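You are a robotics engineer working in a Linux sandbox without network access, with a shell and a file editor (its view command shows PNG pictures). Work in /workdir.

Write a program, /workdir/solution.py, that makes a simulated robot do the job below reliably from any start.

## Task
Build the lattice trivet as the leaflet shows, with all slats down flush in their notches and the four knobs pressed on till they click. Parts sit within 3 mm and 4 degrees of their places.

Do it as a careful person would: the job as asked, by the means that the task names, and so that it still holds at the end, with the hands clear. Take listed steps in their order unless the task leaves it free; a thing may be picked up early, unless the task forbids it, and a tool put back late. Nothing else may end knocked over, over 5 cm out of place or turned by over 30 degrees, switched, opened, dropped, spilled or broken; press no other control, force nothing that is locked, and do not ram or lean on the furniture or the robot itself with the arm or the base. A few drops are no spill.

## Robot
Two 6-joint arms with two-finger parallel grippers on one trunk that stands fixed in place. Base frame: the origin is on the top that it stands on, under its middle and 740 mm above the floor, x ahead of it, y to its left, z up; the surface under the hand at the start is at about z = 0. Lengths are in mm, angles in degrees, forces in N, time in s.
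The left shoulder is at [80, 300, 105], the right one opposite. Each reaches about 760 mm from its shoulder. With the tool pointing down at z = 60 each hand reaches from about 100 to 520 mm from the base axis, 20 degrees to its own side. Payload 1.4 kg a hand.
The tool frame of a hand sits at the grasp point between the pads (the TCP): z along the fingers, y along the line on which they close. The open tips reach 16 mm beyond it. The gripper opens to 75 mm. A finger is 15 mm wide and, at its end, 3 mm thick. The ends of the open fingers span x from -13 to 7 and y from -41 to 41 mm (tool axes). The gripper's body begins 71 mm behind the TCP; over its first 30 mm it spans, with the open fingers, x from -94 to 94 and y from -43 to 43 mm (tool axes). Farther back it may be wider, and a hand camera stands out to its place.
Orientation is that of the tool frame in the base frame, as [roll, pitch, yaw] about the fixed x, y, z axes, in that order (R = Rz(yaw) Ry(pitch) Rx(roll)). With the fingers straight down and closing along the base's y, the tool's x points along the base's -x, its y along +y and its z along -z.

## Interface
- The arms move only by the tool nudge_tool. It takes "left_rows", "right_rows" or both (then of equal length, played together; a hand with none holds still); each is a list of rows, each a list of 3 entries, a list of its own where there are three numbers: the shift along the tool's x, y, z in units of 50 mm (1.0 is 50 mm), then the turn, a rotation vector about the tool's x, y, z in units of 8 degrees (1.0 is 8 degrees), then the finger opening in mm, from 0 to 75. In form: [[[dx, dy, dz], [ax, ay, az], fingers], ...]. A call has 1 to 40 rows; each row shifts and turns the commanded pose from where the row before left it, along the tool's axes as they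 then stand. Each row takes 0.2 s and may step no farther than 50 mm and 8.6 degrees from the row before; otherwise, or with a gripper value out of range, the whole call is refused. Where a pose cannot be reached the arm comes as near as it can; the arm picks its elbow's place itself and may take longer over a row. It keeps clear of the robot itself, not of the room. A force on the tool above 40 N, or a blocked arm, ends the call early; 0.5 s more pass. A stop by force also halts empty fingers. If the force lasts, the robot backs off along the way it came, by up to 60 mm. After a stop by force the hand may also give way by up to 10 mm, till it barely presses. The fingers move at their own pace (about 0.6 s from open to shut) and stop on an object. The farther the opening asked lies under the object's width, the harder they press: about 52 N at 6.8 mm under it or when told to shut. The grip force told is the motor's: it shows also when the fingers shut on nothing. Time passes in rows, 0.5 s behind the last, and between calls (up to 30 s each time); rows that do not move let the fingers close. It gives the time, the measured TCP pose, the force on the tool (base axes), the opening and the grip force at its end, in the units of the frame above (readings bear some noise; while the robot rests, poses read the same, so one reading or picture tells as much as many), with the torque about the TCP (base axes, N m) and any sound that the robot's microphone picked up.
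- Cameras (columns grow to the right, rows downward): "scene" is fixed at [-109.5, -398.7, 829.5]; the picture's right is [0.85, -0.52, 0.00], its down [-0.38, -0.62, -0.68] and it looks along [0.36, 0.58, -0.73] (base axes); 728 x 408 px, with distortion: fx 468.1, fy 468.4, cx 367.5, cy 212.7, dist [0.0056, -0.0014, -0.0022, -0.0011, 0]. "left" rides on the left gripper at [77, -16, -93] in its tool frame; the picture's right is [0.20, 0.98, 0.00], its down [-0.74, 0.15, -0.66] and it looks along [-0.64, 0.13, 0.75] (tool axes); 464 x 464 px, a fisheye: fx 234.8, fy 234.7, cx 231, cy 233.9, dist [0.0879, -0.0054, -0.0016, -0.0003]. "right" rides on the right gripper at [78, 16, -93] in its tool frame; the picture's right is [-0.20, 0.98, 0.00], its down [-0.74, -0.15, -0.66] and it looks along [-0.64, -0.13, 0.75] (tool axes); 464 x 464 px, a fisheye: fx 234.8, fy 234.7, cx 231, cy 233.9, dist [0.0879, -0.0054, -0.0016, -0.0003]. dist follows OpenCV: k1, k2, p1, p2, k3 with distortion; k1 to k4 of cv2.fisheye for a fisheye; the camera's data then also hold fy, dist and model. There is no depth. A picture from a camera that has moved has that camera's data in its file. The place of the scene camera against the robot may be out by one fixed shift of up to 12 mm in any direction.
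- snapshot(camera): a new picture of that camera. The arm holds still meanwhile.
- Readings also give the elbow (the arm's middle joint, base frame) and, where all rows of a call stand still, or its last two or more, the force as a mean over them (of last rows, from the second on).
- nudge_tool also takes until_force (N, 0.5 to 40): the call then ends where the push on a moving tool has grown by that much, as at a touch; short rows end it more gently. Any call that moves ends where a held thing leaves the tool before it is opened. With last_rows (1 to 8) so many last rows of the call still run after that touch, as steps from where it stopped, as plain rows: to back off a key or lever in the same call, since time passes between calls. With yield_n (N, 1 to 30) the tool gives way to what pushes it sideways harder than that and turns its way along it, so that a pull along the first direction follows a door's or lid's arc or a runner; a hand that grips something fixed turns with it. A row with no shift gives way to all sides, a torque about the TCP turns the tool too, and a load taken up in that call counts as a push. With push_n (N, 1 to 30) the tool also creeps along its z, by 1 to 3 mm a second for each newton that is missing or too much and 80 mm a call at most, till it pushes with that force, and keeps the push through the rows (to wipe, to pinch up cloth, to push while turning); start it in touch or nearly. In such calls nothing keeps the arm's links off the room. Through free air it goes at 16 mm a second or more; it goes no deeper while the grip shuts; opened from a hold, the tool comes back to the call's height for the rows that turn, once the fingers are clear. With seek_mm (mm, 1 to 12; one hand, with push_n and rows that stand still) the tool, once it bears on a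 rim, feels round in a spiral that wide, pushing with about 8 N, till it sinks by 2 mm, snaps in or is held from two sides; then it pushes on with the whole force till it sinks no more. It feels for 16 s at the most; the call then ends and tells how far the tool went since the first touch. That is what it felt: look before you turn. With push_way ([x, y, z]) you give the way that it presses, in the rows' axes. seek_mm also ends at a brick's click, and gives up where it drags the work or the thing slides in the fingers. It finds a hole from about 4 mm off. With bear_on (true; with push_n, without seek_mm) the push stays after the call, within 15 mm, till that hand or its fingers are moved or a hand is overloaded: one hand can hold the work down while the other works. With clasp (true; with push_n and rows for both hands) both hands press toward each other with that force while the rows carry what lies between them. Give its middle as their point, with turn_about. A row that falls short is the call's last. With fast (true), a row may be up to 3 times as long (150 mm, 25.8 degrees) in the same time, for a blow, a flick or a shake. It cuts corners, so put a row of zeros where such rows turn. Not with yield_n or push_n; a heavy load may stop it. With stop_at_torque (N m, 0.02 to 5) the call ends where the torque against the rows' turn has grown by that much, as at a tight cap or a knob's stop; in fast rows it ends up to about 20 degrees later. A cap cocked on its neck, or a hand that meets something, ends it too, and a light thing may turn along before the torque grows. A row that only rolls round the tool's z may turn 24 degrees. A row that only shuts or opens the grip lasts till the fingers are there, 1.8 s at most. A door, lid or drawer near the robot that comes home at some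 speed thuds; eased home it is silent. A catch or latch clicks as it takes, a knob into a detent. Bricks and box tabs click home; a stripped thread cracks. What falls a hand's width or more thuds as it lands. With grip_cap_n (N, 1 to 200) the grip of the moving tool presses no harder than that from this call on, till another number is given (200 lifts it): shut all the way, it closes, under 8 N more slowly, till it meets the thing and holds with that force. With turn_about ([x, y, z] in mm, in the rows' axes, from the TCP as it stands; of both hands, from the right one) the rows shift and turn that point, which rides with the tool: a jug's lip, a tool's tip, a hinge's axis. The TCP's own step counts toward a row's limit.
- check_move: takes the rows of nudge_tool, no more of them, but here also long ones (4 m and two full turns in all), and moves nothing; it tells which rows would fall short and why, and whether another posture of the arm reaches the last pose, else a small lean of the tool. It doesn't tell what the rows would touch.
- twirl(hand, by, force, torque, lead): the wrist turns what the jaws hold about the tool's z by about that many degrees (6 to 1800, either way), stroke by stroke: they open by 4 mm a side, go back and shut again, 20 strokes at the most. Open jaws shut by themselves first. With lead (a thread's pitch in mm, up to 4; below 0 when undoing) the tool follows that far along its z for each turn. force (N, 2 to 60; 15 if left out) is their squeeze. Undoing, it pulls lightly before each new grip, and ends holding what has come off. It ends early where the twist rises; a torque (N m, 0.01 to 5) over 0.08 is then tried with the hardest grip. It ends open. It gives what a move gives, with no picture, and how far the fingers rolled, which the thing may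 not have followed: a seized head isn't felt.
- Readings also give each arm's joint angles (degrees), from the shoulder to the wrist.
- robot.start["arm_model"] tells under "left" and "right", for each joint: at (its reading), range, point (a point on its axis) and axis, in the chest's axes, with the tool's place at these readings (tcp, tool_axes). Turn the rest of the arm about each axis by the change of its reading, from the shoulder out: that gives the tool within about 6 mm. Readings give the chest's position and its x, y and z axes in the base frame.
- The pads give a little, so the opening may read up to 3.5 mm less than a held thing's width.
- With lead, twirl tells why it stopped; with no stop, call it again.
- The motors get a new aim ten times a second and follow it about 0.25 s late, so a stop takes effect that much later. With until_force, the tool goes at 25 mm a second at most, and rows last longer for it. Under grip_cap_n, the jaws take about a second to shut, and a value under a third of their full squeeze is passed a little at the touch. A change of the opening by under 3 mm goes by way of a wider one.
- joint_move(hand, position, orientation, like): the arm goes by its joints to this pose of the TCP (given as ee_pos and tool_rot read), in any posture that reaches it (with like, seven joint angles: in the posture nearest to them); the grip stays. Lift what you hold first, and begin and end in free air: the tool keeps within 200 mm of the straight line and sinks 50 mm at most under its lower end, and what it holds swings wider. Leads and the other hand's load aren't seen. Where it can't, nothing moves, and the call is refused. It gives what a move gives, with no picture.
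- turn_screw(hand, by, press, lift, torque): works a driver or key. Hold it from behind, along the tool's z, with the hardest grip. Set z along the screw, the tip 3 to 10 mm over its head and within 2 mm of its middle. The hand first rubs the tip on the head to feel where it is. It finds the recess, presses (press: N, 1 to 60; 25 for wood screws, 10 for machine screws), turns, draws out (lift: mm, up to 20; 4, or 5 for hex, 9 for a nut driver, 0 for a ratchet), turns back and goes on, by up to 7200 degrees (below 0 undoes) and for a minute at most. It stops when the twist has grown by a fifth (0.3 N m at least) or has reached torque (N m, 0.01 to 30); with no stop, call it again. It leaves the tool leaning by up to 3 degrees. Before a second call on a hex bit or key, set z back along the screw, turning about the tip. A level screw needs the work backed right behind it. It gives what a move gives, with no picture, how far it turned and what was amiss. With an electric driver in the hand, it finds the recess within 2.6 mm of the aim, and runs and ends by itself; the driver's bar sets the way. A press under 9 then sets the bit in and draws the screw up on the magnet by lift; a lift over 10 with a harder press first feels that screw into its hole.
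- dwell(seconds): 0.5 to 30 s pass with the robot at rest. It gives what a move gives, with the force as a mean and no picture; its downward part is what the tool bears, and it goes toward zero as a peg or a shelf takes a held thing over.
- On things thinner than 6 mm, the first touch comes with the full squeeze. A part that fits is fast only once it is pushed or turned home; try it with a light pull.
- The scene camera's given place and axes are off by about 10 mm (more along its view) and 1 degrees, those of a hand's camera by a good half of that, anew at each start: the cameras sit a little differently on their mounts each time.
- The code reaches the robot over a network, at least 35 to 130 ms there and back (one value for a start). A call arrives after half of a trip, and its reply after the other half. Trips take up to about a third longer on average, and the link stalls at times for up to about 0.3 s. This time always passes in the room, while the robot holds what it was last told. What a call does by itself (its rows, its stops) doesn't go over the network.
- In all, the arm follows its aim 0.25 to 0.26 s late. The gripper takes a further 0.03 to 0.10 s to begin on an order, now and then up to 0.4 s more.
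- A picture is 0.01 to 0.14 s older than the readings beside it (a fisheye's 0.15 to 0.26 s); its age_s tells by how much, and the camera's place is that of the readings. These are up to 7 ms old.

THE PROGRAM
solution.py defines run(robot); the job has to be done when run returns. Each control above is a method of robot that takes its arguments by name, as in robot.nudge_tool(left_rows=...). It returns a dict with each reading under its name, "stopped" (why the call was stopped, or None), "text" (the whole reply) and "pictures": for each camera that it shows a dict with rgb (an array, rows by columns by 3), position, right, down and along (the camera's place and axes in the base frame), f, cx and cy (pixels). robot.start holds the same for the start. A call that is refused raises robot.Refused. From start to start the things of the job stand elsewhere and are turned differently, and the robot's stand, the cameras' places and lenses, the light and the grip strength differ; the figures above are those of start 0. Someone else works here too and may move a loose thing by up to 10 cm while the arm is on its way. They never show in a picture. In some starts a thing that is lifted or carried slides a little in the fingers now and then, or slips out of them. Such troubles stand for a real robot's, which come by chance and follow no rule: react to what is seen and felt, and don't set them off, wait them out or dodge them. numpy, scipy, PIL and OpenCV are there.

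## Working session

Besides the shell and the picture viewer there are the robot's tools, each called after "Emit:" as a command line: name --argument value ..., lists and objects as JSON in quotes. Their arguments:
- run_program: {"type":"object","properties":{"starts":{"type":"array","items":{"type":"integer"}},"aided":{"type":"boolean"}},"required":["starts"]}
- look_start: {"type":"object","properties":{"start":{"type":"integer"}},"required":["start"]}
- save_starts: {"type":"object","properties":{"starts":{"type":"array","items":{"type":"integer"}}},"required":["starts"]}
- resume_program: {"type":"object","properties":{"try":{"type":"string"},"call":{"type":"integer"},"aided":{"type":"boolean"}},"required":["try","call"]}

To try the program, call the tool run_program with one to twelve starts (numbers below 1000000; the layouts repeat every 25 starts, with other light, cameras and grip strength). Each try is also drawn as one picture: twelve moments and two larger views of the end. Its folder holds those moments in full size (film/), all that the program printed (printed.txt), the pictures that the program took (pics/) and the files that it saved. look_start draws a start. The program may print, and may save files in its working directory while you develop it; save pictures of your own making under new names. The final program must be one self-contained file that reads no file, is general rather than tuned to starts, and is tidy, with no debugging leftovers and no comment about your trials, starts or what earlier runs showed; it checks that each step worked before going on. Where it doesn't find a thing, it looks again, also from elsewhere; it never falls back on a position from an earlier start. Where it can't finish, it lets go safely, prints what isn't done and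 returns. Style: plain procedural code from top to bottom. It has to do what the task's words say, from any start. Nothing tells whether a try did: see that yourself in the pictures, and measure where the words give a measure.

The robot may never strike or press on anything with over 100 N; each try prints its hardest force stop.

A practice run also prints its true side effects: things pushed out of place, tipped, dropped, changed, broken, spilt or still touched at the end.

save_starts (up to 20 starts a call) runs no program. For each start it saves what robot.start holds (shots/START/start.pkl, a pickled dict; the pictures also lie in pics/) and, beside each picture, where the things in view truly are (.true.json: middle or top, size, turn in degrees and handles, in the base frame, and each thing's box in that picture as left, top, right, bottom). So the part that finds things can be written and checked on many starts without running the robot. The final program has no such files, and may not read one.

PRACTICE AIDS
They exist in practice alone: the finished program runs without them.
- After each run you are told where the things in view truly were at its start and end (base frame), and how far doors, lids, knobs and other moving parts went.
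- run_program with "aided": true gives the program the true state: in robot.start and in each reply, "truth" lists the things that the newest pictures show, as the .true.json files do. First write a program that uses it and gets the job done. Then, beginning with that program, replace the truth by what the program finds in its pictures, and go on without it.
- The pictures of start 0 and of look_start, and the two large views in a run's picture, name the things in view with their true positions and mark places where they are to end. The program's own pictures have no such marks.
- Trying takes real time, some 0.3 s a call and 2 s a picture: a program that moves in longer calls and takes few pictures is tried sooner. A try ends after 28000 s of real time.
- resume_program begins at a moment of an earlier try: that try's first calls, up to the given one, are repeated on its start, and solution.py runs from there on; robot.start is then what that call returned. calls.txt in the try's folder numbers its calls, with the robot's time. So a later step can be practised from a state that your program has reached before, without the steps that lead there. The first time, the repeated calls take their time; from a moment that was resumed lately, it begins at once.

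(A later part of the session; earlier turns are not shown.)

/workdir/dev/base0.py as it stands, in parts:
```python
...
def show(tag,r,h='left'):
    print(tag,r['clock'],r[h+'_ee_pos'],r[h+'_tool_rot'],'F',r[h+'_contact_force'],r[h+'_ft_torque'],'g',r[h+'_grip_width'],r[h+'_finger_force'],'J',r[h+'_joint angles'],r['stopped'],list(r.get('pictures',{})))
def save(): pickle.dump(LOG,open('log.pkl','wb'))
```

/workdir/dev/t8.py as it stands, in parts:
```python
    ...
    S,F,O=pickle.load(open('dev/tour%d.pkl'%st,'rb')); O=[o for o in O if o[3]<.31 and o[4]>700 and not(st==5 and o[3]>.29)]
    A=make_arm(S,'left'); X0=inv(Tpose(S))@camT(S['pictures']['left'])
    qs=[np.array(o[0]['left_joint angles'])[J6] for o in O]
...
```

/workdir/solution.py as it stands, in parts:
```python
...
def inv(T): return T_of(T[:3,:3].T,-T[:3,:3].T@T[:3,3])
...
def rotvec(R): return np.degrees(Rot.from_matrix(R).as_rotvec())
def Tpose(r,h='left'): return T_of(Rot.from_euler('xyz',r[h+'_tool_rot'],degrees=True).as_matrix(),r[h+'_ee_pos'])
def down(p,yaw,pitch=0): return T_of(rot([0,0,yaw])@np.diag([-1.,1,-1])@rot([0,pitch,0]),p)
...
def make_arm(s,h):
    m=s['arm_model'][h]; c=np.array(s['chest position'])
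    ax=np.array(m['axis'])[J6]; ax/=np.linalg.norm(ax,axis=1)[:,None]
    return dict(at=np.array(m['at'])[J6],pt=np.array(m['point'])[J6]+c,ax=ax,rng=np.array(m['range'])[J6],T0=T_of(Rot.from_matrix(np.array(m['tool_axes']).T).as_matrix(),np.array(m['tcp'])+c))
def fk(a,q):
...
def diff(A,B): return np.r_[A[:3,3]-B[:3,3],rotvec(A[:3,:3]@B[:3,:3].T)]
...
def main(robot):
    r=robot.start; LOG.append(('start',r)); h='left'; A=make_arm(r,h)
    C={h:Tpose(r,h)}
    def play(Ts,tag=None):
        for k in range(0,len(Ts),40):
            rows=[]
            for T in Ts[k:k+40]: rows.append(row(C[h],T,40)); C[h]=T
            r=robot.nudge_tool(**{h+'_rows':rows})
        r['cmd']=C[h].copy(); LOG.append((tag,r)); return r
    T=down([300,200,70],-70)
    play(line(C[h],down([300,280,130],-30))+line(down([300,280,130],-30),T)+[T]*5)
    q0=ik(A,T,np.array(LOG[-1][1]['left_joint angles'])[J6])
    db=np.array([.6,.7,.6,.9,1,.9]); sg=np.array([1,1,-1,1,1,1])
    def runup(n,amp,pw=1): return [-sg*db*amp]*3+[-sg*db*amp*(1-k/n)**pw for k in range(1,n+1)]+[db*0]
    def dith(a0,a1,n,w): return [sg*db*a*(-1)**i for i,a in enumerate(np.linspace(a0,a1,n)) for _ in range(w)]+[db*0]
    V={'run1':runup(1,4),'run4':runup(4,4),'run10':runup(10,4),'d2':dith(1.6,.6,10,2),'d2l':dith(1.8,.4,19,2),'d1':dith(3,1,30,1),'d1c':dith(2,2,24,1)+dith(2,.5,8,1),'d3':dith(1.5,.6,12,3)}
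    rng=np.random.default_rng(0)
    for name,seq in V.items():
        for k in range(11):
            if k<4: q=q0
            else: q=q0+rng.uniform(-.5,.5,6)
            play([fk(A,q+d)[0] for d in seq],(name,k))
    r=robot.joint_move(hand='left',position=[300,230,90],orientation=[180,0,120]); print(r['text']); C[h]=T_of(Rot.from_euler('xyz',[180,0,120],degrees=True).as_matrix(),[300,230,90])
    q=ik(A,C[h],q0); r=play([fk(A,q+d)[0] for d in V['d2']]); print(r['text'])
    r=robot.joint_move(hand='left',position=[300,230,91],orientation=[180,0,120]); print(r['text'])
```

```bash
cd /workdir
cat > dev/p1_geom.py <<'E'
"""Builds the lattice trivet: four long slats, three pale and two red short slats, four corner knobs.

Lengths are in mm and angles in degrees. A pose is a 4 x 4 matrix; most helpers also take stacks of them.
A slat's own x runs along it, and the origin of every part lies under its middle.
"""
import cv2
import numpy as np
from numpy.linalg import inv, norm
from scipy.optimize import least_squares
from scipy.spatial.transform import Rotation

FRAME_LENGTH, FRAME_WIDTH, RAIL_WIDTH, RAIL_HEIGHT = 250, 200, 18, 28
SLAT_WIDTH, SLAT_HEIGHT, NOTCH_WIDTH, CHAMFER = 12, 20, 12.8, 1.2
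SEAT_HEIGHT, PIN_HEIGHT, KNOB_RADIUS = 8, 8, 11
LONG_SLOTS = np.array([-54., -18, 18, 54])
SHORT_SLOTS = np.array([-76., -38, 0, 38, 76])
PINS = np.array([[116., 91], [116, -91], [-116, -91], [-116, 91]])
LENGTH = {'long': 250, 'pale': 200, 'red': 200, 'knob': 22}
COUNT = {'long': 4, 'pale': 3, 'red': 2, 'knob': 4}
LEAFLET_WIDTH, LEAFLET_HEIGHT, LEAFLET_LEAN = 420, 297, 27


class Trouble(Exception):
    """A step did not work out."""


# ---------------------------------------------------------------- poses

def pose(shift=(0, 0, 0), turn=(0, 0, 0)):
    """The pose with this place and this rotation vector."""
    shift, turn = np.asarray(shift, float), np.asarray(turn, float)
    T = np.zeros(np.broadcast_shapes(shift.shape, turn.shape)[:-1] + (4, 4))
    matrices = Rotation.from_rotvec(np.radians(turn.reshape(-1, 3))).as_matrix()
    T[..., :3, :3] = matrices.reshape(turn.shape[:-1] + (3, 3))
    T[..., :3, 3] = shift
    T[..., 3, 3] = 1
    return T


def pose_of_axes(position, axes):
    return pose(position, np.degrees(Rotation.from_matrix(np.transpose(axes)).as_rotvec()))


def level(x, y, yaw, z=0):
    return pose([x, y, z], [0, 0, yaw])


def yaw_of(T):
    return np.degrees(np.arctan2(T[..., 1, 0], T[..., 0, 0]))


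def wrap(angle, period=360):
    return (angle + period / 2) % period - period / 2


def apply(T, points):
    return np.asarray(points, float) @ np.swapaxes(T[..., :3, :3], -1, -2) + T[..., None, :3, 3]


def gap(A, B=np.eye(4)):
    """The shift and the rotation vector that lead from pose B to pose A."""
    turn = A[..., :3, :3] @ np.swapaxes(B[..., :3, :3], -1, -2)
    vector = Rotation.from_matrix(turn.reshape(-1, 3, 3)).as_rotvec().reshape(turn.shape[:-1])
    return np.concatenate([A[..., :3, 3] - B[..., :3, 3], np.degrees(vector)], -1)


def grid(*axes):
    return np.stack(np.meshgrid(*axes, indexing='ij'), -1).reshape(-1, len(axes)).astype(float)


DOWN = pose(turn=[0, 180, 0])
HALF_TURN = pose(turn=[0, 0, 180])


E
cat > dev/p2_arm.py <<'E'
# ---------------------------------------------------------------- arm model

JOINTS = [0, 1, 3, 4, 5, 6]
TIP = 16
FINGER_Z = np.array([16., 8, -4, -12, -25, -50])
FINGER_THICKNESS = np.array([2.5, 4.1, 6.1, 7.8, 13.2, 23.6])
FINGER_FRONT = 7
FINGER_BACK = np.array([-3.9, -11.4, -21, -26, -35, -55])


def make_arm(start, name):
    model, chest = start['arm_model'][name], np.array(start['chest position'])
    axes = np.array(model['axis'])[JOINTS]
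    arm = {'name': name, 'zero': np.array(model['at'])[JOINTS], 'range': np.array(model['range'])[JOINTS],
           'point': np.array(model['point'])[JOINTS] + chest, 'axis': axes / norm(axes, axis=1)[:, None],
           'tool': pose_of_axes(model['tcp'] + chest, model['tool_axes']),
           'errors': np.zeros(9), 'lag': np.array([[.5, .7, .9, .7, .7, .7]] * 2), 'views': [],
           'opening': 75, 'load': None}
    take_reading(arm, start)
    arm['aim'] = arm['read']
    arm['rest'] = arm['goal'] = arm['q']
    arm['camera'] = arm['given camera'] = inv(arm['read']) @ given_camera(start['pictures'][name])
    return arm


def given_camera(picture):
    return pose_of_axes(picture['position'], [picture['right'], picture['down'], picture['along']])


def links(arm, q):
    """How each link has moved from where the arm model gives it."""
    moves, T = [], np.eye(4)
    for i, (point, axis) in enumerate(zip(arm['point'], arm['axis'])):
        T = T @ pose(point, (q[..., i, None] - arm['zero'][i]) * axis) @ pose(-point)
        moves.append(T)
    return np.stack(moves, -3)


def tool_pose(arm, q):
    return links(arm, q)[..., 5, :, :] @ arm['tool']


def pose_and_jacobian(arm, q):
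    moves = links(arm, q)
    T = moves[..., 5, :, :] @ arm['tool']
    axes = (moves[..., :3, :3] @ arm['axis'][..., None])[..., 0]
    points = apply(moves, arm['point'][:, None])[..., 0, :]
    swing = np.radians(np.cross(axes, T[..., None, :3, 3] - points))
    return T, np.swapaxes(np.concatenate([swing, axes], -1), -1, -2)


def bearing(arm, point):
    offset = point[..., :2] - arm['point'][0, :2]
    return np.degrees(np.arctan2(offset[..., 1], offset[..., 0]))


def distance(arm, point):
    return norm(point[..., :2] - arm['point'][0, :2], axis=-1)


def solve(arm, T, q=None):
    """The joint angles for tool pose T, and by how many degrees they keep off the joints' ends (below 0: out of reach)."""
    if q is None:
        q = np.zeros(T.shape[:-2] + (6,)) + [0, 15, 90, 60, 90, 0]
        q[..., 0] = -bearing(arm, T[..., :3, 3])
        q[..., 5] = wrap(yaw_of(T) + 180 + q[..., 0])
    for _ in range(40):
        now, J = pose_and_jacobian(arm, q)
        miss = gap(T, now)
        if abs(miss).max() < 1e-3:
            break
        Jt = np.swapaxes(J, -1, -2)
        step = np.linalg.solve(Jt @ J + 1e-3 * np.eye(6), Jt @ miss[..., None])[..., 0]
        q = q + step / np.maximum(1, abs(step).max(-1, keepdims=True) / 15)
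        q[..., 2] = np.maximum(q[..., 2], 1)
    spare = np.minimum(q - arm['range'][:, 0], arm['range'][:, 1] - q).min(-1)
    return q, np.where(abs(miss).max(-1) < .1, spare, -1)


def joint_errors(arm, q, errors=None):
    """True minus read joint angles: a fixed offset each, and sag that grows with the lever."""
    errors = arm['errors'] if errors is None else errors
    lever = pose_and_jacobian(arm, q)[1][..., 2, :] / 5
    return errors[:6] + np.r_[0, errors[6:], 0, 0] * lever


def take_reading(arm, reply):
    name = arm['name']
    turn = Rotation.from_euler('xyz', reply[name + '_tool_rot'], degrees=True)
    arm['read'] = pose(reply[name + '_ee_pos'], np.degrees(turn.as_rotvec()))
    arm['read q'] = solve(arm, arm['read'], np.array(reply[name + '_joint angles'])[JOINTS])[0]
    arm['q'] = arm['read q'] + joint_errors(arm, arm['read q'])
    arm['pose'] = tool_pose(arm, arm['q'])
    arm['width'] = reply[name + '_grip_width']


def motor_angles(arm, q):
    return q - joint_errors(arm, q - joint_errors(arm, q))


def polar_pose(arm, azimuth, radius, height, roll=0, lean=0):
    """A tool pose given from the arm's own axis; a lean points the fingers outwards."""
    azimuth, radius, height, roll, lean = np.broadcast_arrays(azimuth, radius, height, roll, lean)
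    nil = 0 * azimuth
    return (pose(arm['point'][0] * [1, 1, 0], np.stack([nil, nil, azimuth], -1))
            @ pose(np.stack([radius, nil, height], -1), np.stack([nil, -lean, nil], -1))
            @ pose(turn=np.stack([nil, nil, roll], -1)) @ DOWN)


E
cat > dev/p4_move.py <<'E'
# ---------------------------------------------------------------- moving

def send(cell, arm, angles):
    """Plays one row for each set of motor angles."""
    aims = tool_pose(arm, np.array(angles))
    steps = gap(inv(np.concatenate([[arm['aim']], aims[:-1]])) @ aims)
    rows = [[list(step[:3] / 50), list(step[3:] / 8), float(arm['opening'])] for step in steps]
    for first in range(0, len(rows), 40):
        reply = cell['robot'].nudge_tool(**{arm['name'] + '_rows': rows[first:first + 40]})
        arm['aim'] = aims[first:first + 40][-1]
        take_reading(arm, reply)
        if reply['stopped']:
            arm['goal'] = arm['q']
            anchor(cell, arm)
            raise Trouble('the move was stopped: %s' % reply['stopped'])
    return reply


def anchor(cell, arm):
    """Rows are relative, so their errors add up: this ties the robot's aim to the arm's goal again."""
    angles = motor_angles(arm, arm['goal'])
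    arm['aim'] = tool_pose(arm, angles)
    try:
        take_reading(arm, cell['robot'].joint_move(
            hand=arm['name'], position=list(arm['aim'][:3, 3]), like=list(np.insert(angles, 2, 0)),
            orientation=list(Rotation.from_matrix(arm['aim'][:3, :3]).as_euler('xyz', degrees=True))))
    except cell['robot'].Refused:
        pass


def follow(cell, arm, path, free=True):
    """Runs through true joint angles, leading each joint by the lag that its friction causes.

    A move through free air also teaches how large that lag is.
    """
    path = np.array(path)
    steps = np.diff(path, axis=0, prepend=[arm['goal']])
    way = np.clip(steps / .04, -1, 1)
    angles = motor_angles(arm, path)
    led = angles + way * np.where(way > 0, arm['lag'][0], arm['lag'][1])
    arm['goal'] = path[-1]
    reply = send(cell, arm, [*led, led[-1], led[-1], led[-1], angles[-1]])
    if free:
        short = np.clip((angles[-1] - arm['read q']) * way[-1], -1, 1) * (abs(steps[-4:].sum(0)) > .6)
        arm['lag'] = np.clip(arm['lag'] + .5 * short * [way[-1] > 0, way[-1] < 0], -1, 2.5)
    return reply


def eased(count):
    return np.sin(np.linspace(0, 1, count + 1)[1:] * np.pi * .9 - np.pi / 2) / 1.951 + .51256


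def swing(arm, a, b):
    """Joint angles for the rows of a move from a to b by the joints."""
    poses = tool_pose(arm, np.linspace(a, b, 12))
    steps = gap(poses[1:], poses[:-1])
    count = max(norm(steps[:, :3], axis=1).max() * 11 / 22, norm(steps[:, 3:], axis=1).max() * 11 / 4, 3)
    return a + eased(int(count) + 1)[:, None] * (b - a)


def straight(arm, q, T, pace=8):
    """Joint angles for the rows of a straight move from joint angles q to tool pose T."""
    begin = tool_pose(arm, q)
    way = gap(T, begin)
    parts = np.linspace(0, 1, int(max(norm(way[:3]) / pace, norm(way[3:]) / 3, 2)) + 2)[1:, None] * way
    poses = pose(parts[:, :3] + begin[:3, 3], parts[:, 3:]) @ pose(turn=gap(begin)[3:])
    path, spare = solve(arm, poses, np.tile(q, (len(poses), 1)))
    if spare.min() < 0:
        raise Trouble('a pose is out of reach')
    return path


def run_up(cell, arm, q):
    """Arrives at q from above with every joint sliding, which stick and slip spoil least."""
    J = pose_and_jacobian(arm, q)[1]
    ways = grid([1], [1], *[[-1, 1]] * 4) * [1.1, 1.1 + 6 / abs(J[2, 1]), 1.1, 1.1, 1.1, 1.1]
    moved = ways @ J.T
    way = ways[np.argmin(norm(moved[:, :2], axis=1) + 2 * norm(moved[:, 3:], axis=1) + moved[:, 2] / 2)]
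    back = np.linspace(arm['goal'], q - way, 3)[1:]
    return follow(cell, arm, [*back, back[-1], *np.linspace(q - way, q, 5)[1:]])


def set_fingers(cell, arm, opening):
    arm['opening'] = opening
    return send(cell, arm, [motor_angles(arm, arm['goal'])] * 5)


E
cat > dev/dbg.py <<'E'


# ================================================================ practice only
import pickle, traceback, time
np.set_printoptions(precision=2, suppress=True, linewidth=200)
LOG = []


def note(tag, **kw):
    import copy
    LOG.append((tag, copy.deepcopy(kw)))


def save_log():
    pickle.dump(LOG, open('log.pkl', 'wb'))
E
cat > dev/x_survey.py <<'E'
def run(robot):
    try: main(robot)
    finally: save_log()
def main(robot):
    s=robot.start; note('start',s=s)
    cell={'robot':robot}; A={h:make_arm(s,h) for h in('left','right')}
    def go(arm,T,pic=True):
        q,sp=solve(arm,T); assert sp>0,(T,q)
        r=follow(cell,arm,swing(arm,arm['goal'],q)); print(arm['name'],gap(arm['pose'],T),arm['q']-q)
        if pic:
            p=robot.snapshot(camera=arm['name']); note('pic',arm=arm['name'],pic=p['pictures'][arm['name']],q=arm['read q'],width=arm['width'],truth=p.get('truth'))
    L,R=A['left'],A['right']
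    go(L,polar_pose(L,bearing(L,L['pose'][:3,3]),285,150),False)
    for az in(-70,-45,-20,10,40,70,100):
        go(L,polar_pose(L,az,285,150))
    p=robot.snapshot(camera='scene'); note('pic',arm='scene',pic=p['pictures']['scene'],truth=p.get('truth'))
    F=np.array([t for t in s['truth'] if t['name']=='trivet frame'][0]['centre'])
    for az,r in((20,285),(50,285),(bearing(R,F)+3,380)):
        go(R,polar_pose(R,az,r,150))
    R['opening']=12; go(R,polar_pose(R,bearing(R,F)-3,370,110,30))
    R['opening']=75; follow(cell,R,swing(R,R['goal'],R['rest']))
    az=bearing(L,F); r=np.clip(distance(L,F)+20,230,300)
    go(L,polar_pose(L,az,285,150),False)
    for g,roll,z in((75,-70,90),(12,0,80),(30,70,90)):
        L['opening']=g; go(L,polar_pose(L,az,r,z,roll))
    anchor(cell,L)
    for k in range(5):
        q=L['goal']+np.random.default_rng(k).uniform(-.3,.3,6); run_up(cell,L,q); print('runup',gap(L['pose'],tool_pose(L,q)),L['q']-q)
    for k in range(3):
        run_up(cell,L,q); a=L['pose']; T=pose([0,0,-20])@tool_pose(L,q); follow(cell,L,straight(L,q,T,4)); print('down',gap(L['pose'],T),gap(L['pose'],a))
    print(L['lag'])
E
cat dev/p1_geom.py dev/p2_arm.py dev/p4_move.py dev/dbg.py dev/x_survey.py > solution.py
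python3 - <<'E'
exec(open('solution.py').read())
s=pickle.load(open('shots/1/start.pkl','rb')); L=make_arm(s,'left')
print(L['q'],gap(L['pose'],L['read']),eased(8))
t=time.time(); q,sp=solve(L,polar_pose(L,np.array([-70,100,20,0]),np.array([285,285,660,150]),np.array([150,150,20,20]),np.array([0,100,15,-90]),np.array([0,0,47,0]))); print(q,sp,time.time()-t)
w=swing(L,L['q'],q[0]); P=tool_pose(L,w); d=gap(P[1:],P[:-1]); print(len(w),norm(d[:,:3],axis=1).max(),norm(d[:,3:],axis=1).max())
print(gap(tool_pose(L,straight(L,q[0],pose([0,0,-20])@tool_pose(L,q[0]))),tool_pose(L,q[0])))
E
```

```text
[-56.97   2.37 103.01  75.37  90.59 -56.36] [-0. -0.  0. -0. -0. -0.] [0.03 0.12 0.26 0.43 0.61 0.78 0.92 1.  ]
[[  70.01   12.74   84.73   82.54   90.      0.02]
 [-108.86    2.05   96.86   81.09   90.01   91.15]
 [ -21.14   65.93   37.34   29.73   89.17   14.22]
 [  16.34  -22.17  146.67   55.51   90.    -73.66]] [ 5.46  6.91 35.34 28.33] 0.021935224533081055
31 29.76925026782193 3.2988463145686846
[[ -0.     0.    -6.67  -0.    -0.    -0.  ]
 [ -0.     0.   -13.33  -0.    -0.    -0.  ]
 [ -0.     0.   -20.    -0.    -0.    -0.  ]]
```

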